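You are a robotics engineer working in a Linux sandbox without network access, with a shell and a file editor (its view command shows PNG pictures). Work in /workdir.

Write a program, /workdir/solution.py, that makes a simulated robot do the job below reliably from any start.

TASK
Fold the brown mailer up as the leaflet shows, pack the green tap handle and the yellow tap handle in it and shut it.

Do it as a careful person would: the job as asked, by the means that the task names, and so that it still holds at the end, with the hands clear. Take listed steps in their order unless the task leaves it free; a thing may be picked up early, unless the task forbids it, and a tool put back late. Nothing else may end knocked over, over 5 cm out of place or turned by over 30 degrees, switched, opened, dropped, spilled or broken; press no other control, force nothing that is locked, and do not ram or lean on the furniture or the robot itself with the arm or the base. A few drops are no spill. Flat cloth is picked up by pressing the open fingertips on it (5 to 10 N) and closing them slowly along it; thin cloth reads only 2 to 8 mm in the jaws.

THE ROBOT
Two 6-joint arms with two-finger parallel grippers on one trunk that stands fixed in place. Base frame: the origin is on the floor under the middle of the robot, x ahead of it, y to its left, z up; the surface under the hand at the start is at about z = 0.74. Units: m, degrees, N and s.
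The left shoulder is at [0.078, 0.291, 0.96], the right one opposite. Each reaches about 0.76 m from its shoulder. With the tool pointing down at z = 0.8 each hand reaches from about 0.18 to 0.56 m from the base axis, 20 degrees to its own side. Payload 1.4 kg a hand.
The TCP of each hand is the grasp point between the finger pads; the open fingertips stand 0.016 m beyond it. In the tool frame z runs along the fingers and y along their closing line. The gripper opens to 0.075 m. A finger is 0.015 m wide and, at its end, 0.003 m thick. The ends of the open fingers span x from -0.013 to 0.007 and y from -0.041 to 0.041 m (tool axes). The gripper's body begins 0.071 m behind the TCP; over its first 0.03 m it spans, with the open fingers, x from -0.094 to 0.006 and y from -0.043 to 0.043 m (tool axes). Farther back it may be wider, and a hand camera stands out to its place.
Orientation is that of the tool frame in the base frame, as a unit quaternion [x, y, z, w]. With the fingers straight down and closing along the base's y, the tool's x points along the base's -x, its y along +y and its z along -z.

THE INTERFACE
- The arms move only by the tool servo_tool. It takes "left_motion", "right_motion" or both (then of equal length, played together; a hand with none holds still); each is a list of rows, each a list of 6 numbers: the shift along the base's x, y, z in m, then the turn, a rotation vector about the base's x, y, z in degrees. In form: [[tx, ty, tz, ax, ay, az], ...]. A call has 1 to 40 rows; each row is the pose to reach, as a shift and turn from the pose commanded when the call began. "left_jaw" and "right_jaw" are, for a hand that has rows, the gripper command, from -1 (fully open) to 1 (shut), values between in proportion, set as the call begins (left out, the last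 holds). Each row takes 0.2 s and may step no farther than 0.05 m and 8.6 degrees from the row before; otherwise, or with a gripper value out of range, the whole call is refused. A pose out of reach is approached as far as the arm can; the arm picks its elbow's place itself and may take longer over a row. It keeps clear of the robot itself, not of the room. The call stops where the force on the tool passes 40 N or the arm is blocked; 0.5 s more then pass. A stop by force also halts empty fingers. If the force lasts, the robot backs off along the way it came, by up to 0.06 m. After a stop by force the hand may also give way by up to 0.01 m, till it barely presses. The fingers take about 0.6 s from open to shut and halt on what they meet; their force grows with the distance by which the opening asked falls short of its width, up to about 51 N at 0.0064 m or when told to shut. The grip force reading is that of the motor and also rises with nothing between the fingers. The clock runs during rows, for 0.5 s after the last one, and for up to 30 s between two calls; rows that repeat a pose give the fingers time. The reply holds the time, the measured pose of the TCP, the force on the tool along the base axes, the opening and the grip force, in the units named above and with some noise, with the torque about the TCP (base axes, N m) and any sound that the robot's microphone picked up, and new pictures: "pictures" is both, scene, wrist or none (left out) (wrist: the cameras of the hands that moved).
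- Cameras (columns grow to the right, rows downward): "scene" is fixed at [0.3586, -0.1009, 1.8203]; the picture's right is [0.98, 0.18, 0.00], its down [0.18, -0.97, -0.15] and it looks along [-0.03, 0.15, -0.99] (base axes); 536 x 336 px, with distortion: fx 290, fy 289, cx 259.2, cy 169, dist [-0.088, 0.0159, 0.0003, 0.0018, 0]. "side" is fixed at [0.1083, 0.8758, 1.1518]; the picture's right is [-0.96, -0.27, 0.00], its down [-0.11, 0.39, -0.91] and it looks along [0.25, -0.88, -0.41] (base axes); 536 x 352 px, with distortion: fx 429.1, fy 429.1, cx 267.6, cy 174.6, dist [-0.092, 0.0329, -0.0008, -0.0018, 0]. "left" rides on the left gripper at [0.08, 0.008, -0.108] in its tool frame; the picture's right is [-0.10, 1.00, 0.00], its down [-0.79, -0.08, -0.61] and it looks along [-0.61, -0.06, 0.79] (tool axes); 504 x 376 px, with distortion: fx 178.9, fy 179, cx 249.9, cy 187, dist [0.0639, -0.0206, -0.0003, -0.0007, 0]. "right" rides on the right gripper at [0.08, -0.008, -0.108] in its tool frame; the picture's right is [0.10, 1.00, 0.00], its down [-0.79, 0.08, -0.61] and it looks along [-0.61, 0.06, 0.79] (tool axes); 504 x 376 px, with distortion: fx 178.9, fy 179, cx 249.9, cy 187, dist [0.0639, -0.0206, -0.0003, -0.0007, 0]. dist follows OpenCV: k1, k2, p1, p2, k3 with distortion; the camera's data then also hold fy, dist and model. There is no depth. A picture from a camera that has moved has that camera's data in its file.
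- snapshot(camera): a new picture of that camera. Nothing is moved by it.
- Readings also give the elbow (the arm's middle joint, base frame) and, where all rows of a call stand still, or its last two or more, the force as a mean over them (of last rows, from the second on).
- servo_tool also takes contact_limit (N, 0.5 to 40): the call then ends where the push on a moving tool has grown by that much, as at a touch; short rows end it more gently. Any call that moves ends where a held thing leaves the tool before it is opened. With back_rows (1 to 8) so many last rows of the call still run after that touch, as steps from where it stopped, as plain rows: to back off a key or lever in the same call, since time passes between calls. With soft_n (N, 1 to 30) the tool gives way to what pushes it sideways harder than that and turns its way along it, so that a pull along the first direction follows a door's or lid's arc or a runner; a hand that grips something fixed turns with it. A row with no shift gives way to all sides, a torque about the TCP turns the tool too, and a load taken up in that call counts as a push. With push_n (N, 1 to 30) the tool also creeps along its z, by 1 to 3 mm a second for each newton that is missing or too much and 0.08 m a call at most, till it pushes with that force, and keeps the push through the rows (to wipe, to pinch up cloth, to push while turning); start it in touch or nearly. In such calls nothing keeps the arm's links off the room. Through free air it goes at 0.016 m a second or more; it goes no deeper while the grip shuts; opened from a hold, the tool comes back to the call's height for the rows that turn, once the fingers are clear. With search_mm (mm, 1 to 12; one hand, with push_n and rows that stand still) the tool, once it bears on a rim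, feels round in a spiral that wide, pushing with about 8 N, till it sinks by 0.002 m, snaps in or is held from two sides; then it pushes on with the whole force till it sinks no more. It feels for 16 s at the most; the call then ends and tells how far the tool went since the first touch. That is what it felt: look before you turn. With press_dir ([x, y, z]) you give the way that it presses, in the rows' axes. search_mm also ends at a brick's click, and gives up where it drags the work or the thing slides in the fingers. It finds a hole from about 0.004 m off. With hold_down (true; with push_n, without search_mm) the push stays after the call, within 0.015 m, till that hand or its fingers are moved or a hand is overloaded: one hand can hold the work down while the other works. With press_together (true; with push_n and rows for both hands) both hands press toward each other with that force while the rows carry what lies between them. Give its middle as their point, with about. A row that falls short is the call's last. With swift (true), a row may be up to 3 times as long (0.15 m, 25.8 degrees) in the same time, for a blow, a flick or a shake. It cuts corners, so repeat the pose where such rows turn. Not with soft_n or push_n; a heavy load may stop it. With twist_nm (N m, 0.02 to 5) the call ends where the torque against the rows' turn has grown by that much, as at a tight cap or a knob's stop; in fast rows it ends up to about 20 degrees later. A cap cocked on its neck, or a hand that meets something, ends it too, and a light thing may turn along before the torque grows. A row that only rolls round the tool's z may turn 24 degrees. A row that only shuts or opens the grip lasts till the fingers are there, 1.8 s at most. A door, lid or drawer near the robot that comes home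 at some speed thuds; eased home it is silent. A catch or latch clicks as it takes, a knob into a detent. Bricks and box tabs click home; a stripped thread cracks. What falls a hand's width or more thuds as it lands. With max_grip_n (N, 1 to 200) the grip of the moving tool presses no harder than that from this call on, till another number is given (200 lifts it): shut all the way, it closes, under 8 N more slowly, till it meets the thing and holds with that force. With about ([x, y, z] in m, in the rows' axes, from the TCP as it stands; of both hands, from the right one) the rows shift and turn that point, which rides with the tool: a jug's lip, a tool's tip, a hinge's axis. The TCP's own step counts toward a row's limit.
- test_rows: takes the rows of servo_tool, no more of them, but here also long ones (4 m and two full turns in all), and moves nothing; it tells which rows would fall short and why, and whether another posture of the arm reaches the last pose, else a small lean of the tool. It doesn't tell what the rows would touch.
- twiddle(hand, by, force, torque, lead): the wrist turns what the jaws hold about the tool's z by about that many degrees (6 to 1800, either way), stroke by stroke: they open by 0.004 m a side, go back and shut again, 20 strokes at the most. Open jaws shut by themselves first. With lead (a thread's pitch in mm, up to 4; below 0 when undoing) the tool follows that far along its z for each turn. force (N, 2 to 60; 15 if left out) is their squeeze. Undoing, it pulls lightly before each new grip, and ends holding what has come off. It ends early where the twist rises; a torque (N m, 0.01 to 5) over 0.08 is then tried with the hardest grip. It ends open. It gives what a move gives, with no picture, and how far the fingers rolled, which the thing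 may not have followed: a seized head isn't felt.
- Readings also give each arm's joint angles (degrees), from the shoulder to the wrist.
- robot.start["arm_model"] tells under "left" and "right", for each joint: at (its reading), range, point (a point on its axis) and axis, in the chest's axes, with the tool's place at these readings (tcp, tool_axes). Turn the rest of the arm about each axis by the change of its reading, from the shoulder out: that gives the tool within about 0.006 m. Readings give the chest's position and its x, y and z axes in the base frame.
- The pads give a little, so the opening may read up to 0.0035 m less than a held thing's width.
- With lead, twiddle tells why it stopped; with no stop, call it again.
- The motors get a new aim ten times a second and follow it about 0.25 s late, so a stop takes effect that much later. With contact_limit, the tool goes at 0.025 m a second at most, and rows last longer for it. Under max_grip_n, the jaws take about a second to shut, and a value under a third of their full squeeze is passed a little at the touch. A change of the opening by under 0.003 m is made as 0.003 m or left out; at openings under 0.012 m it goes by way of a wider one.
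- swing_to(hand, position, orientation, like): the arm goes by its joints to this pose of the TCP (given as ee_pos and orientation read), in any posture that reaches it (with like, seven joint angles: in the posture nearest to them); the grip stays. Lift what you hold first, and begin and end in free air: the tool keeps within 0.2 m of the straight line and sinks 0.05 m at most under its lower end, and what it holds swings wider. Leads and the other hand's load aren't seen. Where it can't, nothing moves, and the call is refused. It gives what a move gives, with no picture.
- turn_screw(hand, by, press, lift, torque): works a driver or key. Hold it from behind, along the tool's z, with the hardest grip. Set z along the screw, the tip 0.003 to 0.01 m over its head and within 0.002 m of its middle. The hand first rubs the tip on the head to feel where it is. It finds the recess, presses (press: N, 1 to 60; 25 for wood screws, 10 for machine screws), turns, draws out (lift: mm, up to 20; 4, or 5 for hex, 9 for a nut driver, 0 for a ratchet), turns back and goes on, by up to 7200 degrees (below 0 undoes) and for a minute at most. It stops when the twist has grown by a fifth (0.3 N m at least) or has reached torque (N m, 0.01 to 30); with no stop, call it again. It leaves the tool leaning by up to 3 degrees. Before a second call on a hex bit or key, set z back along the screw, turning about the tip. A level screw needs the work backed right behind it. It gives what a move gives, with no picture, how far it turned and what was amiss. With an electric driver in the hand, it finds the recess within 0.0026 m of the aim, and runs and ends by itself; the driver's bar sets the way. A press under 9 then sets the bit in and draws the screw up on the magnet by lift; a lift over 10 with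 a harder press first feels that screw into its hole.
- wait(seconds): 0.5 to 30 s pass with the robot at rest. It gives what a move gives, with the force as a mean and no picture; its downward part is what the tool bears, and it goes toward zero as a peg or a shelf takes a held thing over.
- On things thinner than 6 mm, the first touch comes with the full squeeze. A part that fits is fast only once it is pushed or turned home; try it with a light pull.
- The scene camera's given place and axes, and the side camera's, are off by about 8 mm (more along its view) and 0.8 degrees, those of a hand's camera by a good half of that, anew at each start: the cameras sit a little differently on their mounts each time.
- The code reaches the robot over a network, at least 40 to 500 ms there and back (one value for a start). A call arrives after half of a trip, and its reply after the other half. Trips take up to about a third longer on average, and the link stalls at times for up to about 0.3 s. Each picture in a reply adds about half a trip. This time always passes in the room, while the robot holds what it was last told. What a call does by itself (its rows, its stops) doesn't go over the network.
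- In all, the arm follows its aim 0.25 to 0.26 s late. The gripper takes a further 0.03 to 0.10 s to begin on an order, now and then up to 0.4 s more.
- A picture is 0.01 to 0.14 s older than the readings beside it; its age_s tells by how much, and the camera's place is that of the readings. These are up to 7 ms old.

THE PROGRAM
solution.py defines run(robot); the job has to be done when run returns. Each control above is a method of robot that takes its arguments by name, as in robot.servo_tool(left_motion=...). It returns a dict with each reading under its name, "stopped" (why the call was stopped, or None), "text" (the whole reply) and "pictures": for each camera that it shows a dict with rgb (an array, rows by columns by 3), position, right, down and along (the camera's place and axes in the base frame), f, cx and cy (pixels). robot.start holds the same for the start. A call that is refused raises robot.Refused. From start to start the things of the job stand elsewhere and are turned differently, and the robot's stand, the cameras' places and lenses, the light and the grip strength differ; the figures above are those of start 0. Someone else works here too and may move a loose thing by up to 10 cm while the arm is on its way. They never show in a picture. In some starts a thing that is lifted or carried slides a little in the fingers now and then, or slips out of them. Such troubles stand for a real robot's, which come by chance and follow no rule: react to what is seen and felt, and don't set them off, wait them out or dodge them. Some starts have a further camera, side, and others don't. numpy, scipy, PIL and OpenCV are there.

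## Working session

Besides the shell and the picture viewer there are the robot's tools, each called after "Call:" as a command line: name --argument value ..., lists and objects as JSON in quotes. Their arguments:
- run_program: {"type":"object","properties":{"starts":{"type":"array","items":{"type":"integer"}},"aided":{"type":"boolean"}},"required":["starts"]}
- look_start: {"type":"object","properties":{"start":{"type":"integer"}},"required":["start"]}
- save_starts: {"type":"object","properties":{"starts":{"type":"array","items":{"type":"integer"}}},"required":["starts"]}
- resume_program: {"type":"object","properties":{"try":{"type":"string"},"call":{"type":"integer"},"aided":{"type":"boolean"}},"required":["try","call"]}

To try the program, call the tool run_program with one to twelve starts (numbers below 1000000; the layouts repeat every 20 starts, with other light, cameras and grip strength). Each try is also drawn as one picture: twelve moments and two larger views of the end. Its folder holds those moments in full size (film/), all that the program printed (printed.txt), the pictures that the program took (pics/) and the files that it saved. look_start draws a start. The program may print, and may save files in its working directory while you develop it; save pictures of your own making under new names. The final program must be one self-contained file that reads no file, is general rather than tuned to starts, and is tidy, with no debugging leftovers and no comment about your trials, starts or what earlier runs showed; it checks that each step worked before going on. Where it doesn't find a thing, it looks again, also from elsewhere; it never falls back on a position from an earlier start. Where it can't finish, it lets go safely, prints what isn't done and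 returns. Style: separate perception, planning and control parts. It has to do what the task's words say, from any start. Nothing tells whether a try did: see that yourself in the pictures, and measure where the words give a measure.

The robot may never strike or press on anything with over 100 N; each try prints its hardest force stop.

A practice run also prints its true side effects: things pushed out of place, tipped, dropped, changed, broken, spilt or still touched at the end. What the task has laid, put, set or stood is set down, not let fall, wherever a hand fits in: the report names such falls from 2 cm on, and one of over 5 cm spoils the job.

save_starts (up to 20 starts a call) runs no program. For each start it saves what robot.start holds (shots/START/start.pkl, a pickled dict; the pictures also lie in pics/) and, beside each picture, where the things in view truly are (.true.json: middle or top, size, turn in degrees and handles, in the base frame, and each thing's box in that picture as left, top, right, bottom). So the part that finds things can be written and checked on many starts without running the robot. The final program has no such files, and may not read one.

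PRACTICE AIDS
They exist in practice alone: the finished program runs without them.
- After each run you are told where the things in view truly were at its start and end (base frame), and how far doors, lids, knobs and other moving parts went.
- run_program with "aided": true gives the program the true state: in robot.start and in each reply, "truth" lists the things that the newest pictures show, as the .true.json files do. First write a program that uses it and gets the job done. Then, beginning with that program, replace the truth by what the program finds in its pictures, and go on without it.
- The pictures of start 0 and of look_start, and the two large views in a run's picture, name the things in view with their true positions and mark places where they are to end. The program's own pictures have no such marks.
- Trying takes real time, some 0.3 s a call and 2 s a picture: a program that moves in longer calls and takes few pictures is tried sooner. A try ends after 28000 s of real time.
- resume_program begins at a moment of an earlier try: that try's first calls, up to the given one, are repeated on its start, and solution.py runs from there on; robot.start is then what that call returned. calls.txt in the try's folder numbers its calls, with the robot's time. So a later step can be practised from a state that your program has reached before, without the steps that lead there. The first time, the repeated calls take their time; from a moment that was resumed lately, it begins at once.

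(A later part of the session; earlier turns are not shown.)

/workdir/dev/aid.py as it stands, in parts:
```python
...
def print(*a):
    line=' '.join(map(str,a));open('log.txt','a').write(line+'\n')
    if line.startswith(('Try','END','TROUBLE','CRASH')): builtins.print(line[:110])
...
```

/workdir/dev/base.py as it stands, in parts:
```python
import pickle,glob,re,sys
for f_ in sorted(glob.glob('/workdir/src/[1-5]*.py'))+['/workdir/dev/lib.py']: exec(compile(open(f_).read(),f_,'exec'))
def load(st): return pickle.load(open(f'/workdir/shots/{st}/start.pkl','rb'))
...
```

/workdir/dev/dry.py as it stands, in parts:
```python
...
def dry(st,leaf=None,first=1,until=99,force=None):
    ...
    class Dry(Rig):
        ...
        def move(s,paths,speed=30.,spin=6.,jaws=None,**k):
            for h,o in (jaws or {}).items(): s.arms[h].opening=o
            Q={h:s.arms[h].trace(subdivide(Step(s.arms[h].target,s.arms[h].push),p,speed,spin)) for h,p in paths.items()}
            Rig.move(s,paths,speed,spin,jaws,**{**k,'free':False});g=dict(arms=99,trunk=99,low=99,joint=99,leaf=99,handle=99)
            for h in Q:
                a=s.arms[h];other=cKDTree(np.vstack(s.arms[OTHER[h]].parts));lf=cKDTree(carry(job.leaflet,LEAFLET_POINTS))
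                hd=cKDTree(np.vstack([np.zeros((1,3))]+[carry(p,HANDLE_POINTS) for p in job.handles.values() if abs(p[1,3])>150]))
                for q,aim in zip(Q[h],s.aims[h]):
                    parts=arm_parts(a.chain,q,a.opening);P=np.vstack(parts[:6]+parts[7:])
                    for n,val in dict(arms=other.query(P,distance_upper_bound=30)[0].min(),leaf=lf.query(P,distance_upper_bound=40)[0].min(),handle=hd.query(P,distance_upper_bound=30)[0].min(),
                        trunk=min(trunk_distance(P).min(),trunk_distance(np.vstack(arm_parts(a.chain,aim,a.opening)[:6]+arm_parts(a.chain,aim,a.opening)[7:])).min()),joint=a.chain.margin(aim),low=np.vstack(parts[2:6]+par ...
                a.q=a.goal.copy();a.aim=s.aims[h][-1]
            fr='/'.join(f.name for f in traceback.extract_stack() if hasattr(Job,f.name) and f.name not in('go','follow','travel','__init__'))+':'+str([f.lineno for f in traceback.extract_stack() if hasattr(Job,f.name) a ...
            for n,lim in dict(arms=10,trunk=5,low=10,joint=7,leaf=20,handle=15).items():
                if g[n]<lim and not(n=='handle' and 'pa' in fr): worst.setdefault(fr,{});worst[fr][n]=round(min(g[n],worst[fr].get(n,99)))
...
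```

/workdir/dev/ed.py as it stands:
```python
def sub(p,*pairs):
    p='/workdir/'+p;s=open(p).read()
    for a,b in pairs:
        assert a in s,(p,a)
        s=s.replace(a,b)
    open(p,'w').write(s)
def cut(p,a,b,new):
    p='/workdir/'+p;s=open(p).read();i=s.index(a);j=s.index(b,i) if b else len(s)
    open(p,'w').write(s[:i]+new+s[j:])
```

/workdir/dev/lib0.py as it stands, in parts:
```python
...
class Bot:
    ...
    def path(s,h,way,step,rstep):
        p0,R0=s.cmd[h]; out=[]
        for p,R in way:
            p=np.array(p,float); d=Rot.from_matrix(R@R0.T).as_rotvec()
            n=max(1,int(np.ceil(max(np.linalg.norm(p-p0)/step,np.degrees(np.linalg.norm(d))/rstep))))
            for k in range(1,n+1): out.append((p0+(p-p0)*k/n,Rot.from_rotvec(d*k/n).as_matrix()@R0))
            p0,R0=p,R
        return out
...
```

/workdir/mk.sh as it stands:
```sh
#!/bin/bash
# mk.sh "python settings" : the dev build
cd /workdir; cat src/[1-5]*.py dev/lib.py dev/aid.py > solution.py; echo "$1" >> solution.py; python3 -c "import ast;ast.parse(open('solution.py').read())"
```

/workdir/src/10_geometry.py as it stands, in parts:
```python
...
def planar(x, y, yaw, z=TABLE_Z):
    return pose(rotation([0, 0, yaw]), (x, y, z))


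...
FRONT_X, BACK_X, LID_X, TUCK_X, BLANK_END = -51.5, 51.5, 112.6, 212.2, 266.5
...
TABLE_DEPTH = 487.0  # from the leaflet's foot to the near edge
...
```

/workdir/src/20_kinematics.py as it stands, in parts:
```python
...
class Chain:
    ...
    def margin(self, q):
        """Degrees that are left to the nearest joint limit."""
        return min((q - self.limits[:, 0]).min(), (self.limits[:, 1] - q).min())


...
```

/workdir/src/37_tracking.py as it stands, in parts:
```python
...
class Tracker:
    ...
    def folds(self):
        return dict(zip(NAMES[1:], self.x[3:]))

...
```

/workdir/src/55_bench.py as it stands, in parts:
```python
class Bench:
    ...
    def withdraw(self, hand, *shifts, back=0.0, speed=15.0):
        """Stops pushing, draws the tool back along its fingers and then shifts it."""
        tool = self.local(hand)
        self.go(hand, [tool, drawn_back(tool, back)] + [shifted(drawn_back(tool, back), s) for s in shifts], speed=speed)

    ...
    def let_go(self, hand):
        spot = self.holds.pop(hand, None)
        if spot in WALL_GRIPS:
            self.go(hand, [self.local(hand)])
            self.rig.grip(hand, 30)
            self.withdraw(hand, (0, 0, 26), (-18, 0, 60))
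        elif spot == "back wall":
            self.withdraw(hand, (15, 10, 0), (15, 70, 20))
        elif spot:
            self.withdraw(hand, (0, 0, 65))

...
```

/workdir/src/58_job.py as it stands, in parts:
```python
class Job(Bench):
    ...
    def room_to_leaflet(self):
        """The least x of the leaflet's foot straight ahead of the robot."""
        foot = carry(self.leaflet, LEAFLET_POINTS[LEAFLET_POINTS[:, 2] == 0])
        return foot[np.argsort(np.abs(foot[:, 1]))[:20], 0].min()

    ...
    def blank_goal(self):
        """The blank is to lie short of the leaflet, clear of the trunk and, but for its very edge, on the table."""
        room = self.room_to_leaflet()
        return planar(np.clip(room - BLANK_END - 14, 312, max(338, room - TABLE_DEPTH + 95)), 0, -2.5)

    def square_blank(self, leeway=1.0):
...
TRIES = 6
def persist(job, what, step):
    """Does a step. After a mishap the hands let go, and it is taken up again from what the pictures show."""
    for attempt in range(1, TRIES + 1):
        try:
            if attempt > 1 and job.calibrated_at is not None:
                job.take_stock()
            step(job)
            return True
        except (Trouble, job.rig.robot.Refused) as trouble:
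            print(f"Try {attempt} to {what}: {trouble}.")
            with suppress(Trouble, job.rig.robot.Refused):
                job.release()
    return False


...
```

```bash
cd /workdir; python3 - <<'EOF'
import sys; sys.path.insert(0,'/workdir/dev')
from ed import *
sub('dev/dry.py',("joint=99,leaf","joint=99,elbow=999,leaf"),("joint=a.chain.margin(aim),","joint=a.chain.margin(aim),elbow=aim[2],"),("joint=7,leaf=20","joint=7,elbow=50,leaf=20"))
sub('src/58_job.py',('''        """The blank is to lie short of the leaflet, clear of the trunk and, but for its very edge, on the table."""
        room = self.room_to_leaflet()
        return planar(np.clip(room - BLANK_END - 14, 312, max(338, room - TABLE_DEPTH + 95)), 0, -2.5)
''','''        """The blank is to lie short of the leaflet and clear of the trunk, with all that is pressed down on the table."""
        room, pressed = self.room_to_leaflet(), 95 if self.folds["back"] < 10 else 56
        return planar(np.clip(room - BLANK_END - 14, 312, max(338, room - TABLE_DEPTH + pressed)), 0, -2.5)
'''))
EOF
cd dev; (python3 dry.py 10 None 3 4 "(389,0,-6)"; python3 dry.py 10 None 4 6 "(360,-15,-7)";python3 dry.py 10 None 4 6 "(360,15,3)") > /tmp/d1 & (python3 dry.py 3 None 3 6 "(345,0,-5)"; python3 dry.py 3 None 6 14 "(432,-15,0)") ; wait; cat /tmp/d1
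```

```text
(3, 432, -15, 0) 10 pack_handles/move_handle:132 {'elbow': 42}
(3, 432, -15, 0) 10 pack_handles/survey/look_out:133 {'elbow': 47}
(10, 389, 0, -6) 3 crease_walls/hold/approach:243 {'elbow': 34}
(10, 389, 0, -6) 3 crease_walls/hold:243 {'elbow': 34}
(10, 389, 0, -6) 3 crease_walls/survey/look_out/let_go/withdraw:250 {'joint': 2, 'elbow': 22}
(10, 389, 0, -6) 3 crease_walls/survey/look_out:250 {'elbow': 27}
(10, 360, -15, -7) 5 fold_back_ears/fold_ears/approach:324 {'joint': 2, 'elbow': 35}
(10, 360, -15, -7) 5 fold_back_ears/fold_ears:324 {'joint': 6, 'elbow': 38}
(10, 360, 15, 3) 4 raise_back_wall:279 {'joint': 4}
(10, 360, 15, 3) 4 raise_back_wall/withdraw:285 {'joint': 1}
(10, 360, 15, 3) 4 raise_back_wall/survey/look_out:287 {'joint': 6}
```

```bash
cd /workdir; python3 - <<'EOF'
import sys; sys.path.insert(0,'/workdir/dev')
from ed import *
sub('src/55_bench.py',('''        elif spot:
            self.withdraw(hand, (0, 0, 65))''','''        elif spot == "lid":
            self.withdraw(hand, back=80)
        elif spot:
            self.withdraw(hand, (0, 0, 65))'''))
sub('src/58_job.py',('except (Trouble, job.rig.robot.Refused) as trouble:','except mishaps as trouble:'),
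 ('with suppress(Trouble, job.rig.robot.Refused):','with suppress(*mishaps):'),
 ('''    for attempt in range(1, TRIES + 1):''','''    mishaps = (Trouble, job.rig.robot.Refused, ValueError)
    for attempt in range(1, TRIES + 1):'''))
EOF
python3 -c "import numpy as np; print(np.linalg.LinAlgError.__mro__)"; cd dev; python3 dry.py 10 None 3 4 "(389,0,-6)"; python3 dry.py 0 None 3 4 "(312,0,-2.5)"; cd ..; ./mk.sh "UNTIL=99;TRIES=4;TRACE=('roll_side',);PEEK=()"
```

```text
(<class 'numpy.linalg.LinAlgError'>, <class 'ValueError'>, <class 'Exception'>, <class 'BaseException'>, <class 'object'>)
(10, 389, 0, -6) 3 crease_walls/hold/approach:243 {'elbow': 34}
(10, 389, 0, -6) 3 crease_walls/hold:243 {'elbow': 34}
(10, 389, 0, -6) 3 crease_walls/survey/look_out/let_go/withdraw:250 {'elbow': 34}
(10, 389, 0, -6) 3 crease_walls/survey/look_out:250 {'elbow': 40}
(0, 312, 0, -2.5) 3 crease_walls:254 {'joint': 7}
(0, 312, 0, -2.5) 3 crease_walls/hold:260 {'trunk': 2}
```

Call:
run_program --starts '[310,234,235,239,226,227,228,229,231,232,220,243]' --aided true

```text
start 310: the program ran to its end; ended at 2525 s after 1274 calls; force stops 2, the hardest at 40 N; side effects: none; picture: runs/095_start310/film.png
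truly, at the start (base frame, m): brown mailer middle [0.512, -0.14, 0.741], turned 118.0 degrees; green tap handle middle [0.699, 0.298, 0.749], turned -130.0 degrees; brown mailer inside top [0.508, -0.142, 0.743], turned 118.0 degrees; yellow tap handle middle [0.397, -0.43, 0.749], turned -70.0 degrees; brown mailer right inner wall middle [0.419, 0.038, 0.741], turned to -0.0 degrees (shut 90.0, open 0.0); brown mailer right back ear middle [0.384, -0.069, 0.741], turned to 0.0 degrees (shut 90.0, open 0.0); brown mailer right lid wing middle [0.315, -0.114, 0.741], turned to 0.0 degrees (shut 90.0, open 0.0); brown mailer right wall top middle [0.434, 0.009, 0.741], turned to -0.0 degrees (shut 90.0, open 0.0); brown mailer right outer wall middle [0.45, -0.021, 0.741], turned to -0.0 degrees (shut 90.0, open 0.0); brown mailer tuck flap middle [0.3, -0.251, 0.741], turned to -0.0 degrees (shut 90.0, open 0.0); brown mailer lid middle [0.368, -0.215, 0.741], turned to -0.0 degrees (shut 90.0, open 0.0); brown mailer back wall middle [0.439, -0.178, 0.741], turned to -0.0 degrees (shut 90.0, open 0.0); brown mailer right front ear middle [0.527, 0.006, 0.741], turned to -0.0 degrees (shut 90.0, open 0.0); brown mailer left lid wing middle [0.421, -0.316, 0.741], turned to 0.0 degrees (shut 90.0, open 0.0); brown mailer left back ear middle [0.497, -0.286, 0.741], turned to 0.0 degrees (shut 90.0, open 0.0); brown mailer front wall middle [0.584, -0.102, 0.741], turned to 0.0 degrees (shut 90.0, open 0.0)
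truly, at the end (base frame, m): brown mailer middle [0.368, -0.011, 0.741], turned -90.0 degrees; green tap handle middle [0.389, -0.011, 0.752], turned 89.0 degrees; brown mailer inside top [0.372, -0.011, 0.743], turned -90.0 degrees; yellow tap handle middle [0.351, -0.016, 0.752], turned 91.0 degrees
truly, parts that move: brown mailer right inner wall turns from 90 (shut) to 0 (open) degrees: -0 at the start, -1.2 to 111 on the way, 96.2 at the end; brown mailer right back ear turns from 90 (shut) to 0 (open) degrees: 0 at the start, -20.2 to 165 on the way, 89.5 at the end; brown mailer right lid wing turns from 90 (shut) to 0 (open) degrees: 0 at the start, -0.1 to 172 on the way, 96.2 at the end; brown mailer right wall top turns from 90 (shut) to 0 (open) degrees: -0 at the start, -1.7 to 100.1 on the way, 83 at the end; brown mailer right outer wall turns from 90 (shut) to 0 (open) degrees: -0 at the start, -0 to 90.4 on the way, 89.6 at the end; brown mailer tuck flap turns from 90 (shut) to 0 (open) degrees: -0 at the start, -0.7 to 116.8 on the way, 88.2 at the end; brown mailer lid turns from 90 (shut) to 0 (open) degrees: -0 at the start, -75.4 to 91.5 on the way, 91.4 at the end; brown mailer back wall turns from 90 (shut) to 0 (open) degrees: -0 at the start, -0 to 143.4 on the way, 91.2 at the end
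Try 1 to square the blank up: a move ended early: stopped in row 4 (right hand): the force on the tool passed 
Try 2 to square the blank up: a move ended early: stopped in row 4 (right hand): the force on the tool passed 
Try 1 to raise the back wall: the pictures do not show the mailer as it should be.
END t 2524.7

start 234: the program ran to its end; ended at 2095 s after 986 calls; force stops 1, the hardest at 40 N; side effects: none; picture: runs/095_start234/film.png
truly, at the start (base frame, m): brown mailer middle [0.44, -0.005, 0.741], turned -91.0 degrees; green tap handle middle [0.519, 0.356, 0.749], turned -148.0 degrees; brown mailer inside top [0.444, -0.005, 0.743], turned -91.0 degrees; yellow tap handle middle [0.611, -0.375, 0.749], turned 21.0 degrees; brown mailer left front ear middle [0.361, 0.119, 0.741], turned to -0.0 degrees (shut 90.0, open 0.0); brown mailer left outer wall middle [0.442, 0.129, 0.741], turned to -0.0 degrees (shut 90.0, open 0.0); brown mailer left wall top middle [0.443, 0.163, 0.741], turned to -0.0 degrees (shut 90.0, open 0.0); brown mailer front wall middle [0.358, -0.003, 0.741], turned to 0.0 degrees (shut 90.0, open 0.0); brown mailer left inner wall middle [0.443, 0.196, 0.741], turned to -0.0 degrees (shut 90.0, open 0.0); brown mailer left back ear middle [0.522, 0.116, 0.741], turned to 0.0 degrees (shut 90.0, open 0.0); brown mailer back wall middle [0.522, -0.006, 0.741], turned to -0.0 degrees (shut 90.0, open 0.0); brown mailer right front ear middle [0.357, -0.126, 0.741], turned to -0.0 degrees (shut 90.0, open 0.0); brown mailer left lid wing middle [0.604, 0.107, 0.741], turned to 0.0 degrees (shut 90.0, open 0.0); brown mailer right outer wall middle [0.437, -0.139, 0.741], turned to -0.0 degrees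 (shut 90.0, open 0.0); brown mailer right inner wall middle [0.436, -0.206, 0.741], turned to -0.0 degrees (shut 90.0, open 0.0); brown mailer lid middle [0.602, -0.008, 0.741], turned to -0.0 degrees (shut 90.0, open 0.0)
truly, at the end (base frame, m): brown mailer middle [0.373, 0.002, 0.741], turned -90.0 degrees; green tap handle middle [0.403, 0.0, 0.752], turned 91.0 degrees; brown mailer inside top [0.377, 0.002, 0.743], turned -90.0 degrees; yellow tap handle middle [0.356, 0.001, 0.752], turned 89.0 degrees
truly, parts that move: brown mailer left front ear turns from 90 (shut) to 0 (open) degrees: -0 at the start, -9.3 to 170.4 on the way, 89.5 at the end; brown mailer left outer wall turns from 90 (shut) to 0 (open) degrees: -0 at the start, -0 to 90.4 on the way, 89.6 at the end; brown mailer left wall top turns from 90 (shut) to 0 (open) degrees: -0 at the start, -0.1 to 99.7 on the way, 82.9 at the end; brown mailer front wall turns from 90 (shut) to 0 (open) degrees: 0 at the start, 0 to 139.5 on the way, 89.2 at the end; brown mailer left inner wall turns from 90 (shut) to 0 (open) degrees: -0 at the start, -1.4 to 111.1 on the way, 96.4 at the end; brown mailer left back ear turns from 90 (shut) to 0 (open) degrees: 0 at the start, -36.4 to 164.1 on the way, 89.5 at the end; brown mailer back wall turns from 90 (shut) to 0 (open) degrees: -0 at the start, -0 to 148.7 on the way, 91.2 at the end; brown mailer right front ear turns from 90 (shut) to 0 (open) degrees: -0 at the start, -9.3 to 170.7 on the way, 89.4 at the end
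Try 1 to raise the back wall: a move ended early: stopped in row 7 (left hand): the force on the tool passed i
Try 1 to pack the handles: the yellow handle has slipped out of the fingers.
END t 2094.9

start 235: the program ran to its end; ended at 1721 s after 991 calls; force stops 0; side effects: none; picture: runs/095_start235/film.png
truly, at the start (base frame, m): brown mailer middle [0.286, 0.115, 0.741], turned -98.0 degrees; green tap handle middle [0.249, 0.39, 0.749], turned 36.0 degrees; brown mailer inside top [0.29, 0.115, 0.743], turned -98.0 degrees; yellow tap handle middle [0.413, -0.214, 0.749], turned 37.0 degrees; brown mailer right outer wall middle [0.266, -0.017, 0.741], turned to -0.0 degrees (shut 90.0, open 0.0); brown mailer left outer wall middle [0.306, 0.248, 0.741], turned to -0.0 degrees (shut 90.0, open 0.0); brown mailer right wall top middle [0.261, -0.051, 0.741], turned to -0.0 degrees (shut 90.0, open 0.0); brown mailer left wall top middle [0.311, 0.281, 0.741], turned to -0.0 degrees (shut 90.0, open 0.0); brown mailer right inner wall middle [0.256, -0.083, 0.741], turned to -0.0 degrees (shut 90.0, open 0.0); brown mailer left inner wall middle [0.315, 0.314, 0.741], turned to -0.0 degrees (shut 90.0, open 0.0); brown mailer left back ear middle [0.384, 0.225, 0.741], turned to 0.0 degrees (shut 90.0, open 0.0); brown mailer right back ear middle [0.348, -0.018, 0.741], turned to 0.0 degrees (shut 90.0, open 0.0); brown mailer left front ear middle [0.224, 0.248, 0.741], turned to -0.0 degrees (shut 90.0, open 0.0); brown mailer right front ear middle [0.188, 0.006, 0.741], turned to -0.0 degrees (shut 90.0, open 0.0); brown mailer back wall middle [0.367, 0.103, 0.741], turned to -0.0 degrees (shut 90.0, open 0.0); brown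 mailer front wall middle [0.205, 0.127, 0.741], turned to 0.0 degrees (shut 90.0, open 0.0)
truly, at the end (base frame, m): brown mailer middle [0.368, -0.004, 0.741], turned -87.0 degrees; green tap handle middle [0.39, -0.002, 0.752], turned -88.0 degrees; brown mailer inside top [0.372, -0.003, 0.743], turned -87.0 degrees; yellow tap handle middle [0.352, -0.004, 0.752], turned 95.0 degrees
truly, parts that move: brown mailer right outer wall turns from 90 (shut) to 0 (open) degrees: -0 at the start, -0 to 90.4 on the way, 89.6 at the end; brown mailer left outer wall turns from 90 (shut) to 0 (open) degrees: -0 at the start, -0 to 90.4 on the way, 89.6 at the end; brown mailer right wall top turns from 90 (shut) to 0 (open) degrees: -0 at the start, -0.1 to 98.8 on the way, 83.8 at the end; brown mailer left wall top turns from 90 (shut) to 0 (open) degrees: -0 at the start, -0.1 to 98.3 on the way, 82.8 at the end; brown mailer right inner wall turns from 90 (shut) to 0 (open) degrees: -0 at the start, -0 to 110.1 on the way, 95.4 at the end; brown mailer left inner wall turns from 90 (shut) to 0 (open) degrees: -0 at the start, -0.7 to 111 on the way, 96.5 at the end; brown mailer left back ear turns from 90 (shut) to 0 (open) degrees: 0 at the start, -35.2 to 165.2 on the way, 89.5 at the end; brown mailer right back ear turns from 90 (shut) to 0 (open) degrees: 0 at the start, -35.2 to 165.7 on the way, 89.5 at the end
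Try 1 to pack the handles: the yellow handle has slipped out of the fingers.
END t 1720.8

start 239: the program ran to its end; ended at 1616 s after 946 calls; force stops 0; side effects: none; picture: runs/095_start239/film.png
truly, at the start (base frame, m): brown mailer middle [0.262, -0.103, 0.741], turned -102.0 degrees; green tap handle middle [0.48, 0.138, 0.749], turned 78.0 degrees; brown mailer inside top [0.266, -0.104, 0.743], turned -102.0 degrees; yellow tap handle middle [0.46, -0.391, 0.749], turned 98.0 degrees; brown mailer right inner wall middle [0.221, -0.3, 0.741], turned to -0.0 degrees (shut 90.0, open 0.0); brown mailer right wall top middle [0.228, -0.268, 0.741], turned to -0.0 degrees (shut 90.0, open 0.0); brown mailer left inner wall middle [0.302, 0.093, 0.741], turned to -0.0 degrees (shut 90.0, open 0.0); brown mailer right outer wall middle [0.235, -0.235, 0.741], turned to -0.0 degrees (shut 90.0, open 0.0); brown mailer right back ear middle [0.316, -0.24, 0.741], turned to 0.0 degrees (shut 90.0, open 0.0); brown mailer right lid wing middle [0.398, -0.248, 0.741], turned to 0.0 degrees (shut 90.0, open 0.0); brown mailer left wall top middle [0.296, 0.061, 0.741], turned to -0.0 degrees (shut 90.0, open 0.0); brown mailer right front ear middle [0.158, -0.207, 0.741], turned to -0.0 degrees (shut 90.0, open 0.0)
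truly, at the end (base frame, m): brown mailer middle [0.363, 0.003, 0.741], turned -88.0 degrees; green tap handle middle [0.382, 0.004, 0.752], turned -88.0 degrees; brown mailer inside top [0.367, 0.003, 0.743], turned -88.0 degrees; yellow tap handle middle [0.343, -0.002, 0.752], turned 88.0 degrees
truly, parts that move: brown mailer right inner wall turns from 90 (shut) to 0 (open) degrees: -0 at the start, -0 to 110.3 on the way, 96.2 at the end; brown mailer right wall top turns from 90 (shut) to 0 (open) degrees: -0 at the start, -0.1 to 100.1 on the way, 83 at the end; brown mailer left inner wall turns from 90 (shut) to 0 (open) degrees: -0 at the start, -0.6 to 110.8 on the way, 97.4 at the end; brown mailer right outer wall turns from 90 (shut) to 0 (open) degrees: -0 at the start, -0 to 90.4 on the way, 89.6 at the end; brown mailer right back ear turns from 90 (shut) to 0 (open) degrees: 0 at the start, -25.7 to 162.7 on the way, 89.5 at the end; brown mailer right lid wing turns from 90 (shut) to 0 (open) degrees: 0 at the start, 0 to 172 on the way, 93.9 at the end; brown mailer left wall top turns from 90 (shut) to 0 (open) degrees: -0 at the start, -0.1 to 99.3 on the way, 81.8 at the end; brown mailer right front ear turns from 90 (shut) to 0 (open) degrees: -0 at the start, -7 to 168 on the way, 89.4 at the end
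END t 1615.6

start 226: the program ran to its end; ended at 1836 s after 1015 calls; force stops 0; side effects: none; picture: runs/095_start226/film.png
truly, at the start (base frame, m): brown mailer middle [0.267, -0.107, 0.741], turned -93.0 degrees; green tap handle middle [0.508, 0.257, 0.749], turned 135.0 degrees; brown mailer inside top [0.271, -0.107, 0.743], turned -93.0 degrees; yellow tap handle middle [0.408, -0.404, 0.749], turned -19.0 degrees; brown mailer right back ear middle [0.341, -0.234, 0.741], turned to 0.0 degrees (shut 90.0, open 0.0); brown mailer right outer wall middle [0.26, -0.241, 0.741], turned to -0.0 degrees (shut 90.0, open 0.0); brown mailer right wall top middle [0.258, -0.275, 0.741], turned to -0.0 degrees (shut 90.0, open 0.0); brown mailer right inner wall middle [0.256, -0.307, 0.741], turned to -0.0 degrees (shut 90.0, open 0.0); brown mailer right lid wing middle [0.423, -0.23, 0.741], turned to 0.0 degrees (shut 90.0, open 0.0); brown mailer back wall middle [0.35, -0.112, 0.741], turned to -0.0 degrees (shut 90.0, open 0.0); brown mailer right front ear middle [0.18, -0.225, 0.741], turned to -0.0 degrees (shut 90.0, open 0.0); brown mailer lid middle [0.43, -0.116, 0.741], turned to -0.0 degrees (shut 90.0, open 0.0); brown mailer front wall middle [0.186, -0.102, 0.741], turned to 0.0 degrees (shut 90.0, open 0.0); brown mailer tuck flap middle [0.506, -0.12, 0.741], turned to -0.0 degrees (shut 90.0, open 0.0); brown mailer left back ear middle [0.355, 0.011, 0.741], turned to 0.0 degrees (shut 90.0, open 0.0); brown mailer left lid wing middle [0.436, -0.002, 0.741], turned to 0.0 degrees (shut 90.0, open 0.0)
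truly, at the end (base frame, m): brown mailer middle [0.371, -0.004, 0.741], turned -88.0 degrees; green tap handle middle [0.401, -0.004, 0.752], turned 91.0 degrees; brown mailer inside top [0.375, -0.004, 0.743], turned -88.0 degrees; yellow tap handle middle [0.354, -0.009, 0.752], turned 91.0 degrees
truly, parts that move: brown mailer right back ear turns from 90 (shut) to 0 (open) degrees: 0 at the start, -25.6 to 163.7 on the way, 89.5 at the end; brown mailer right outer wall turns from 90 (shut) to 0 (open) degrees: -0 at the start, -0 to 90.4 on the way, 89.6 at the end; brown mailer right wall top turns from 90 (shut) to 0 (open) degrees: -0 at the start, -0.1 to 99.9 on the way, 82.4 at the end; brown mailer right inner wall turns from 90 (shut) to 0 (open) degrees: -0 at the start, -0.1 to 110.7 on the way, 96.9 at the end; brown mailer right lid wing turns from 90 (shut) to 0 (open) degrees: 0 at the start, -0.1 to 172 on the way, 94.4 at the end; brown mailer back wall turns from 90 (shut) to 0 (open) degrees: -0 at the start, -0 to 145.9 on the way, 91.1 at the end; brown mailer right front ear turns from 90 (shut) to 0 (open) degrees: -0 at the start, -8 to 169.6 on the way, 89.4 at the end; brown mailer lid turns from 90 (shut) to 0 (open) degrees: -0 at the start, -71.7 to 91.5 on the way, 91.5 at the end
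END t 1836.0

start 227: the program ran to its end; ended at 1642 s after 991 calls; force stops 0; side effects: none; picture: runs/095_start227/film.png
truly, at the start (base frame, m): brown mailer middle [0.278, 0.008, 0.741], turned -64.0 degrees; green tap handle middle [0.486, 0.276, 0.749], turned -171.0 degrees; brown mailer inside top [0.282, 0.01, 0.743], turned -64.0 degrees; yellow tap handle middle [0.276, -0.399, 0.749], turned 7.0 degrees; brown mailer left back ear middle [0.298, 0.153, 0.741], turned to 0.0 degrees (shut 90.0, open 0.0); brown mailer right inner wall middle [0.365, -0.173, 0.741], turned to -0.0 degrees (shut 90.0, open 0.0); brown mailer right wall top middle [0.351, -0.143, 0.741], turned to -0.0 degrees (shut 90.0, open 0.0); brown mailer back wall middle [0.352, 0.043, 0.741], turned to -0.0 degrees (shut 90.0, open 0.0); brown mailer left outer wall middle [0.22, 0.129, 0.741], turned to -0.0 degrees (shut 90.0, open 0.0); brown mailer left lid wing middle [0.375, 0.181, 0.741], turned to 0.0 degrees (shut 90.0, open 0.0); brown mailer right outer wall middle [0.336, -0.113, 0.741], turned to -0.0 degrees (shut 90.0, open 0.0); brown mailer right front ear middle [0.259, -0.137, 0.741], turned to -0.0 degrees (shut 90.0, open 0.0); brown mailer left wall top middle [0.206, 0.159, 0.741], turned to -0.0 degrees (shut 90.0, open 0.0); brown mailer lid middle [0.425, 0.078, 0.741], turned to -0.0 degrees (shut 90.0, open 0.0); brown mailer left inner wall middle [0.191, 0.189, 0.741], turned to -0.0 degrees (shut 90.0, open 0.0); brown mailer right back ear middle [0.404, -0.068, 0.741], turned to 0.0 degrees (shut 90.0, open 0.0)
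truly, at the end (base frame, m): brown mailer middle [0.356, -0.001, 0.741], turned -89.0 degrees; green tap handle middle [0.377, -0.002, 0.752], turned 91.0 degrees; brown mailer inside top [0.36, -0.001, 0.743], turned -89.0 degrees; yellow tap handle middle [0.339, -0.006, 0.752], turned 93.0 degrees
truly, parts that move: brown mailer left back ear turns from 90 (shut) to 0 (open) degrees: 0 at the start, -27 to 167.2 on the way, 89.5 at the end; brown mailer right inner wall turns from 90 (shut) to 0 (open) degrees: -0 at the start, -0 to 111.2 on the way, 97.4 at the end; brown mailer right wall top turns from 90 (shut) to 0 (open) degrees: -0 at the start, -0.1 to 99.9 on the way, 81.9 at the end; brown mailer back wall turns from 90 (shut) to 0 (open) degrees: -0 at the start, -0 to 146.3 on the way, 91.2 at the end; brown mailer left outer wall turns from 90 (shut) to 0 (open) degrees: -0 at the start, -0 to 90.4 on the way, 89.6 at the end; brown mailer left lid wing turns from 90 (shut) to 0 (open) degrees: 0 at the start, 0 to 172 on the way, 93.3 at the end; brown mailer right outer wall turns from 90 (shut) to 0 (open) degrees: -0 at the start, -0 to 90.4 on the way, 89.6 at the end; brown mailer right front ear turns from 90 (shut) to 0 (open) degrees: -0 at the start, -8 to 171.1 on the way, 89.4 at the end
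END t 1642.0

start 228: the program ran to its end; ended at 2145 s after 1070 calls; force stops 0; side effects: none; picture: runs/095_start228/film.png
truly, at the start (base frame, m): brown mailer middle [0.266, -0.018, 0.741], turned -105.0 degrees; green tap handle middle [0.432, 0.332, 0.749], turned -152.0 degrees; brown mailer inside top [0.27, -0.019, 0.743], turned -105.0 degrees; yellow tap handle middle [0.372, -0.281, 0.749], turned -135.0 degrees; brown mailer left inner wall middle [0.316, 0.176, 0.741], turned to -0.0 degrees (shut 90.0, open 0.0); brown mailer left wall top middle [0.308, 0.144, 0.741], turned to -0.0 degrees (shut 90.0, open 0.0); brown mailer left outer wall middle [0.299, 0.111, 0.741], turned to -0.0 degrees (shut 90.0, open 0.0); brown mailer left back ear middle [0.374, 0.08, 0.741], turned to 0.0 degrees (shut 90.0, open 0.0); brown mailer right back ear middle [0.313, -0.157, 0.741], turned to 0.0 degrees (shut 90.0, open 0.0); brown mailer right outer wall middle [0.232, -0.148, 0.741], turned to -0.0 degrees (shut 90.0, open 0.0); brown mailer right wall top middle [0.223, -0.181, 0.741], turned to -0.0 degrees (shut 90.0, open 0.0); brown mailer right lid wing middle [0.394, -0.17, 0.741], turned to 0.0 degrees (shut 90.0, open 0.0); brown mailer left front ear middle [0.218, 0.12, 0.741], turned to -0.0 degrees (shut 90.0, open 0.0); brown mailer left lid wing middle [0.452, 0.051, 0.741], turned to 0.0 degrees (shut 90.0, open 0.0); brown mailer back wall middle [0.345, -0.039, 0.741], turned to -0.0 degrees (shut 90.0, open 0.0); brown mailer right inner wall middle [0.215, -0.213, 0.741], turned to -0.0 degrees (shut 90.0, open 0.0)
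truly, at the end (base frame, m): brown mailer middle [0.375, 0.004, 0.741], turned -90.0 degrees; green tap handle middle [0.396, 0.004, 0.752], turned 91.0 degrees; brown mailer inside top [0.379, 0.004, 0.743], turned -90.0 degrees; yellow tap handle middle [0.354, 0.001, 0.752], turned -90.0 degrees; brown mailer right lid wing middle [0.408, -0.106, 0.852], turned to 38.7 degrees (shut 90.0, open 0.0)
truly, parts that move: brown mailer left inner wall turns from 90 (shut) to 0 (open) degrees: -0 at the start, -0 to 111.8 on the way, 97.5 at the end; brown mailer left wall top turns from 90 (shut) to 0 (open) degrees: -0 at the start, -0.1 to 99.7 on the way, 81.8 at the end; brown mailer left outer wall turns from 90 (shut) to 0 (open) degrees: -0 at the start, -0 to 90.4 on the way, 89.6 at the end; brown mailer left back ear turns from 90 (shut) to 0 (open) degrees: 0 at the start, -29.1 to 166.3 on the way, 89.5 at the end; brown mailer right back ear turns from 90 (shut) to 0 (open) degrees: 0 at the start, -29.1 to 167.5 on the way, 89.5 at the end; brown mailer right outer wall turns from 90 (shut) to 0 (open) degrees: -0 at the start, -0 to 90.4 on the way, 89.7 at the end; brown mailer right wall top turns from 90 (shut) to 0 (open) degrees: -0 at the start, -0.1 to 88.7 on the way, 77.9 at the end; brown mailer right lid wing turns from 90 (shut) to 0 (open) degrees: 0 at the start, 0 to 70.3 on the way, 38.7 at the end
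Try 1 to fold the wings: the right fingers did not get hold of a folded wing.
Try 2 to fold the wings: the right fingers did not get hold of a folded wing.
Try 3 to fold the wings: the right fingers did not get hold of a folded wing.
Try 4 to fold the wings: the right fingers did not get hold of a folded wing.
TROUBLE 12 fold the wings

start 229: the program ran to its end; ended at 1510 s after 937 calls; force stops 0; side effects: none; picture: runs/095_start229/film.png
truly, at the start (base frame, m): brown mailer middle [0.4, -0.143, 0.741], turned -84.0 degrees; green tap handle middle [0.442, 0.267, 0.749], turned 107.0 degrees; brown mailer inside top [0.404, -0.143, 0.743], turned -84.0 degrees; yellow tap handle middle [0.455, -0.455, 0.749], turned 28.0 degrees; brown mailer right front ear middle [0.333, -0.273, 0.741], turned to -0.0 degrees (shut 90.0, open 0.0); brown mailer front wall middle [0.319, -0.152, 0.741], turned to 0.0 degrees (shut 90.0, open 0.0); brown mailer right outer wall middle [0.414, -0.276, 0.741], turned to -0.0 degrees (shut 90.0, open 0.0); brown mailer right wall top middle [0.418, -0.31, 0.741], turned to -0.0 degrees (shut 90.0, open 0.0); brown mailer right inner wall middle [0.422, -0.343, 0.741], turned to -0.0 degrees (shut 90.0, open 0.0); brown mailer right back ear middle [0.493, -0.256, 0.741], turned to 0.0 degrees (shut 90.0, open 0.0); brown mailer back wall middle [0.482, -0.134, 0.741], turned to -0.0 degrees (shut 90.0, open 0.0); brown mailer left front ear middle [0.307, -0.03, 0.741], turned to -0.0 degrees (shut 90.0, open 0.0); brown mailer left outer wall middle [0.386, -0.01, 0.741], turned to -0.0 degrees (shut 90.0, open 0.0); brown mailer right lid wing middle [0.574, -0.239, 0.741], turned to 0.0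 degrees (shut 90.0, open 0.0); brown mailer left wall top middle [0.382, 0.024, 0.741], turned to -0.0 degrees (shut 90.0, open 0.0); brown mailer left back ear middle [0.467, -0.013, 0.741], turned to 0.0 degrees (shut 90.0, open 0.0)
truly, at the end (base frame, m): brown mailer middle [0.368, -0.003, 0.741], turned -90.0 degrees; green tap handle middle [0.39, -0.003, 0.752], turned -91.0 degrees; brown mailer inside top [0.372, -0.003, 0.743], turned -90.0 degrees; yellow tap handle middle [0.351, -0.008, 0.752], turned 92.0 degrees
truly, parts that move: brown mailer right front ear turns from 90 (shut) to 0 (open) degrees: -0 at the start, -4.7 to 163.1 on the way, 89.4 at the end; brown mailer front wall turns from 90 (shut) to 0 (open) degrees: 0 at the start, 0 to 137.2 on the way, 89.2 at the end; brown mailer right outer wall turns from 90 (shut) to 0 (open) degrees: -0 at the start, -0 to 90.4 on the way, 89.6 at the end; brown mailer right wall top turns from 90 (shut) to 0 (open) degrees: -0 at the start, -0.1 to 99.7 on the way, 81.8 at the end; brown mailer right inner wall turns from 90 (shut) to 0 (open) degrees: -0 at the start, -0 to 111.2 on the way, 97.5 at the end; brown mailer right back ear turns from 90 (shut) to 0 (open) degrees: 0 at the start, -26.7 to 163.8 on the way, 89.5 at the end; brown mailer back wall turns from 90 (shut) to 0 (open) degrees: -0 at the start, -0 to 146.2 on the way, 91.2 at the end; brown mailer left front ear turns from 90 (shut) to 0 (open) degrees: -0 at the start, -4.7 to 167.3 on the way, 89.4 at the end
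END t 1509.6

start 231: the program ran to its end; ended at 1583 s after 905 calls; force stops 0; side effects: none; picture: runs/095_start231/film.png
truly, at the start (base frame, m): brown mailer middle [0.333, -0.03, 0.741], turned -84.0 degrees; green tap handle middle [0.492, 0.27, 0.749], turned -9.0 degrees; brown mailer inside top [0.337, -0.03, 0.743], turned -84.0 degrees; yellow tap handle middle [0.394, -0.401, 0.749], turned -142.0 degrees; brown mailer left outer wall middle [0.319, 0.103, 0.741], turned to -0.0 degrees (shut 90.0, open 0.0); brown mailer left wall top middle [0.316, 0.137, 0.741], turned to -0.0 degrees (shut 90.0, open 0.0); brown mailer right inner wall middle [0.354, -0.23, 0.741], turned to -0.0 degrees (shut 90.0, open 0.0); brown mailer right wall top middle [0.351, -0.197, 0.741], turned to -0.0 degrees (shut 90.0, open 0.0); brown mailer left inner wall middle [0.313, 0.17, 0.741], turned to -0.0 degrees (shut 90.0, open 0.0); brown mailer right outer wall middle [0.347, -0.163, 0.741], turned to -0.0 degrees (shut 90.0, open 0.0); brown mailer left front ear middle [0.241, 0.083, 0.741], turned to -0.0 degrees (shut 90.0, open 0.0); brown mailer right front ear middle [0.266, -0.16, 0.741], turned to -0.0 degrees (shut 90.0, open 0.0); brown mailer left back ear middle [0.401, 0.1, 0.741], turned to 0.0 degrees (shut 90.0, open 0.0); brown mailer right back ear middle [0.426, -0.144, 0.741], turned to 0.0 degrees (shut 90.0, open 0.0); brown mailer front wall middle [0.252, -0.039, 0.741], turned to 0.0 degrees (shut 90.0, open 0.0); brown mailer back wall middle [0.415, -0.022, 0.741], turned to -0.0 degrees (shut 90.0, open 0.0)
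truly, at the end (base frame, m): brown mailer middle [0.353, -0.014, 0.741], turned -91.0 degrees; green tap handle middle [0.373, -0.016, 0.752], turned -90.0 degrees; brown mailer inside top [0.357, -0.014, 0.743], turned -91.0 degrees; yellow tap handle middle [0.336, -0.012, 0.752], turned -94.0 degrees
truly, parts that move: brown mailer left outer wall turns from 90 (shut) to 0 (open) degrees: -0 at the start, -0 to 90.4 on the way, 89.6 at the end; brown mailer left wall top turns from 90 (shut) to 0 (open) degrees: -0 at the start, -0 to 99.7 on the way, 82.4 at the end; brown mailer right inner wall turns from 90 (shut) to 0 (open) degrees: -0 at the start, -0.1 to 110.7 on the way, 94.2 at the end; brown mailer right wall top turns from 90 (shut) to 0 (open) degrees: -0 at the start, -0.1 to 99.8 on the way, 85.1 at the end; brown mailer left inner wall turns from 90 (shut) to 0 (open) degrees: -0 at the start, -0.7 to 111.1 on the way, 96.9 at the end; brown mailer right outer wall turns from 90 (shut) to 0 (open) degrees: -0 at the start, -0 to 90.4 on the way, 89.6 at the end; brown mailer left front ear turns from 90 (shut) to 0 (open) degrees: -0 at the start, -0 to 172 on the way, 89.5 at the end; brown mailer right front ear turns from 90 (shut) to 0 (open) degrees: -0 at the start, -0 to 169.4 on the way, 89.5 at the end
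END t 1582.5

start 232: the program ran to its end; ended at 1684 s after 934 calls; force stops 0; side effects: none; picture: runs/095_start232/film.png
truly, at the start (base frame, m): brown mailer middle [0.321, 0.099, 0.741], turned -74.0 degrees; green tap handle middle [0.396, 0.378, 0.749], turned -58.0 degrees; brown mailer inside top [0.325, 0.1, 0.743], turned -74.0 degrees; yellow tap handle middle [0.466, -0.211, 0.749], turned 132.0 degrees; brown mailer right front ear middle [0.278, -0.041, 0.741], turned to -0.0 degrees (shut 90.0, open 0.0); brown mailer right outer wall middle [0.359, -0.03, 0.741], turned to -0.0 degrees (shut 90.0, open 0.0); brown mailer right wall top middle [0.368, -0.062, 0.741], turned to -0.0 degrees (shut 90.0, open 0.0); brown mailer right inner wall middle [0.377, -0.094, 0.741], turned to -0.0 degrees (shut 90.0, open 0.0); brown mailer left outer wall middle [0.284, 0.228, 0.741], turned to -0.0 degrees (shut 90.0, open 0.0); brown mailer left wall top middle [0.274, 0.26, 0.741], turned to -0.0 degrees (shut 90.0, open 0.0); brown mailer left back ear middle [0.364, 0.239, 0.741], turned to 0.0 degrees (shut 90.0, open 0.0); brown mailer front wall middle [0.243, 0.076, 0.741], turned to 0.0 degrees (shut 90.0, open 0.0); brown mailer left inner wall middle [0.265, 0.292, 0.741], turned to -0.0 degrees (shut 90.0, open 0.0); brown mailer left front ear middle [0.21, 0.194, 0.741], turned to -0.0 degrees (shut 90.0, open 0.0); brown mailer right back ear middle [0.433, 0.004, 0.741], turned to 0.0 degrees (shut 90.0, open 0.0); brown mailer left lid wing middle [0.445, 0.254, 0.741], turned to 0.0 degrees (shut 90.0, open 0.0)
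truly, at the end (base frame, m): brown mailer middle [0.363, -0.008, 0.741], turned -90.0 degrees; green tap handle middle [0.385, -0.007, 0.752], turned -92.0 degrees; brown mailer inside top [0.367, -0.008, 0.743], turned -90.0 degrees; yellow tap handle middle [0.348, -0.009, 0.752], turned -93.0 degrees
truly, parts that move: brown mailer right front ear turns from 90 (shut) to 0 (open) degrees: -0 at the start, -8.9 to 165.9 on the way, 89.4 at the end; brown mailer right outer wall turns from 90 (shut) to 0 (open) degrees: -0 at the start, -0 to 90.4 on the way, 89.6 at the end; brown mailer right wall top turns from 90 (shut) to 0 (open) degrees: -0 at the start, -0.1 to 100.1 on the way, 81.8 at the end; brown mailer right inner wall turns from 90 (shut) to 0 (open) degrees: -0 at the start, -0 to 111.1 on the way, 97.4 at the end; brown mailer left outer wall turns from 90 (shut) to 0 (open) degrees: -0 at the start, -0 to 90.4 on the way, 89.6 at the end; brown mailer left wall top turns from 90 (shut) to 0 (open) degrees: -0 at the start, -0.1 to 99.8 on the way, 82.2 at the end; brown mailer left back ear turns from 90 (shut) to 0 (open) degrees: 0 at the start, -30 to 168.9 on the way, 89.5 at the end; brown mailer front wall turns from 90 (shut) to 0 (open) degrees: 0 at the start, 0 to 139.3 on the way, 89.2 at the end
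END t 1684.4

start 220: the program ran to its end; ended at 1456 s after 848 calls; force stops 0; side effects: none; picture: runs/095_start220/film.png
truly, at the start (base frame, m): brown mailer middle [0.266, 0.028, 0.741], turned -76.0 degrees; green tap handle middle [0.395, 0.402, 0.749], turned 145.0 degrees; brown mailer inside top [0.27, 0.029, 0.743], turned -76.0 degrees; yellow tap handle middle [0.473, -0.235, 0.749], turned -28.0 degrees; brown mailer left lid wing middle [0.395, 0.179, 0.741], turned to 0.0 degrees (shut 90.0, open 0.0); brown mailer left back ear middle [0.314, 0.166, 0.741], turned to 0.0 degrees (shut 90.0, open 0.0); brown mailer left inner wall middle [0.216, 0.222, 0.741], turned to -0.0 degrees (shut 90.0, open 0.0); brown mailer left wall top middle [0.225, 0.19, 0.741], turned to -0.0 degrees (shut 90.0, open 0.0); brown mailer left outer wall middle [0.233, 0.157, 0.741], turned to -0.0 degrees (shut 90.0, open 0.0); brown mailer lid middle [0.424, 0.068, 0.741], turned to -0.0 degrees (shut 90.0, open 0.0); brown mailer back wall middle [0.346, 0.048, 0.741], turned to -0.0 degrees (shut 90.0, open 0.0); brown mailer tuck flap middle [0.498, 0.088, 0.741], turned to -0.0 degrees (shut 90.0, open 0.0); brown mailer left front ear middle [0.158, 0.126, 0.741], turned to -0.0 degrees (shut 90.0, open 0.0); brown mailer front wall middle [0.187, 0.007, 0.741], turned to 0.0 degrees (shut 90.0, open 0.0); leaflet middle [0.688, 0.125, 0.873], turned -89.0 degrees; brown mailer right lid wing middle [0.452, -0.042, 0.741], turned to 0.0 degrees (shut 90.0, open 0.0)
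truly, at the end (base frame, m): brown mailer middle [0.456, -0.126, 0.741], turned -73.0 degrees; green tap handle middle [0.422, 0.403, 0.749], turned 180.0 degrees; brown mailer inside top [0.46, -0.124, 0.743], turned -73.0 degrees; yellow tap handle middle [0.404, -0.422, 0.749], turned -1.0 degrees; brown mailer right inner wall middle [0.515, -0.314, 0.757], turned to 21.0 degrees (shut 90.0, open 0.0); brown mailer right front ear middle [0.458, -0.23, 0.771], turned to 89.5 degrees (shut 90.0, open 0.0); brown mailer right wall top middle [0.506, -0.286, 0.742], turned to 7.6 degrees (shut 90.0, open 0.0); brown mailer right outer wall middle [0.496, -0.253, 0.742], turned to 0.1 degrees (shut 90.0, open 0.0); brown mailer right back ear middle [0.515, -0.213, 0.771], turned to 86.2 degrees (shut 90.0, open 0.0); brown mailer right lid wing middle [0.563, -0.211, 0.847], turned to 20.4 degrees (shut 90.0, open 0.0)
truly, parts that move: brown mailer left lid wing turns from 90 (shut) to 0 (open) degrees: 0 at the start, 0 to 0.2 on the way, 0.1 at the end; brown mailer left back ear turns from 90 (shut) to 0 (open) degrees: 0 at the start, -27.9 to 168.6 on the way, 89.4 at the end; brown mailer left inner wall turns from 90 (shut) to 0 (open) degrees: -0 at the start, -1.5 to 111.1 on the way, 97 at the end; brown mailer left wall top turns from 90 (shut) to 0 (open) degrees: -0 at the start, -0.1 to 100 on the way, 82.3 at the end; brown mailer left outer wall turns from 90 (shut) to 0 (open) degrees: -0 at the start, -0 to 90.5 on the way, 89.6 at the end; brown mailer lid turns from 90 (shut) to 0 (open) degrees: -0 at the start, -73.3 to 7.7 on the way, -34.9 at the end; brown mailer back wall turns from 90 (shut) to 0 (open) degrees: -0 at the start, -0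 to 147.1 on the way, 88.5 at the end; brown mailer tuck flap turns from 90 (shut) to 0 (open) degrees: -0 at the start, -4.3 to 0.9 on the way, 0.5 at the end
Try 1 to roll the left wall in: the left wall does not roll over.
Try 2 to roll the left wall in: the left wall does not roll over.
Try 3 to roll the left wall in: the left wall does not roll over.
Try 1 to roll the right wall in: an arm has no free way to where it has to go.
Try 2 to roll the right wall in: an arm has no free way to where it has to go.
Try 3 to roll the right wall in: an arm has no free way to where it has to go.
Try 4 to roll the right wall in: an arm has no free way to where it has to go.
TROUBLE 9 roll the right wall in

start 243: the program ran to its end; ended at 1483 s after 910 calls; force stops 0; side effects: none; picture: runs/095_start243/film.png
truly, at the start (base frame, m): brown mailer middle [0.368, 0.042, 0.741], turned -90.0 degrees; green tap handle middle [0.475, 0.423, 0.749], turned -91.0 degrees; brown mailer inside top [0.372, 0.042, 0.743], turned -90.0 degrees; yellow tap handle middle [0.566, -0.192, 0.749], turned -173.0 degrees; brown mailer right inner wall middle [0.368, -0.158, 0.741], turned to -0.0 degrees (shut 90.0, open 0.0); brown mailer left inner wall middle [0.368, 0.243, 0.741], turned to -0.0 degrees (shut 90.0, open 0.0); brown mailer right wall top middle [0.368, -0.125, 0.741], turned to -0.0 degrees (shut 90.0, open 0.0); brown mailer left wall top middle [0.368, 0.21, 0.741], turned to -0.0 degrees (shut 90.0, open 0.0); brown mailer right outer wall middle [0.368, -0.092, 0.741], turned to -0.0 degrees (shut 90.0, open 0.0)
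truly, at the end (base frame, m): brown mailer middle [0.36, 0.003, 0.741], turned -88.0 degrees; green tap handle middle [0.38, 0.006, 0.752], turned -88.0 degrees; brown mailer inside top [0.364, 0.003, 0.743], turned -88.0 degrees; yellow tap handle middle [0.342, 0.004, 0.752], turned -92.0 degrees
truly, parts that move: brown mailer right inner wall turns from 90 (shut) to 0 (open) degrees: -0 at the start, -0.1 to 110.9 on the way, 97.3 at the end; brown mailer left inner wall turns from 90 (shut) to 0 (open) degrees: -0 at the start, -0.1 to 109.5 on the way, 96 at the end; brown mailer right wall top turns from 90 (shut) to 0 (open) degrees: -0 at the start, -0.1 to 99.6 on the way, 82 at the end; brown mailer left wall top turns from 90 (shut) to 0 (open) degrees: -0 at the start, -0.1 to 99.6 on the way, 83.3 at the end; brown mailer right outer wall turns from 90 (shut) to 0 (open) degrees: -0 at the start, -0.3 to 90.4 on the way, 89.6 at the end; brown mailer left outer wall turns from 90 (shut) to 0 (open) degrees: -0 at the start, -0 to 90.4 on the way, 89.6 at the end; brown mailer left front ear turns from 90 (shut) to 0 (open) degrees: -0 at the start, -6.9 to 171.9 on the way, 89.5 at the end; brown mailer left back ear turns from 90 (shut) to 0 (open) degrees: 0 at the start, -28.8 to 162.5 on the way, 89.5 at the end
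END t 1482.8
```

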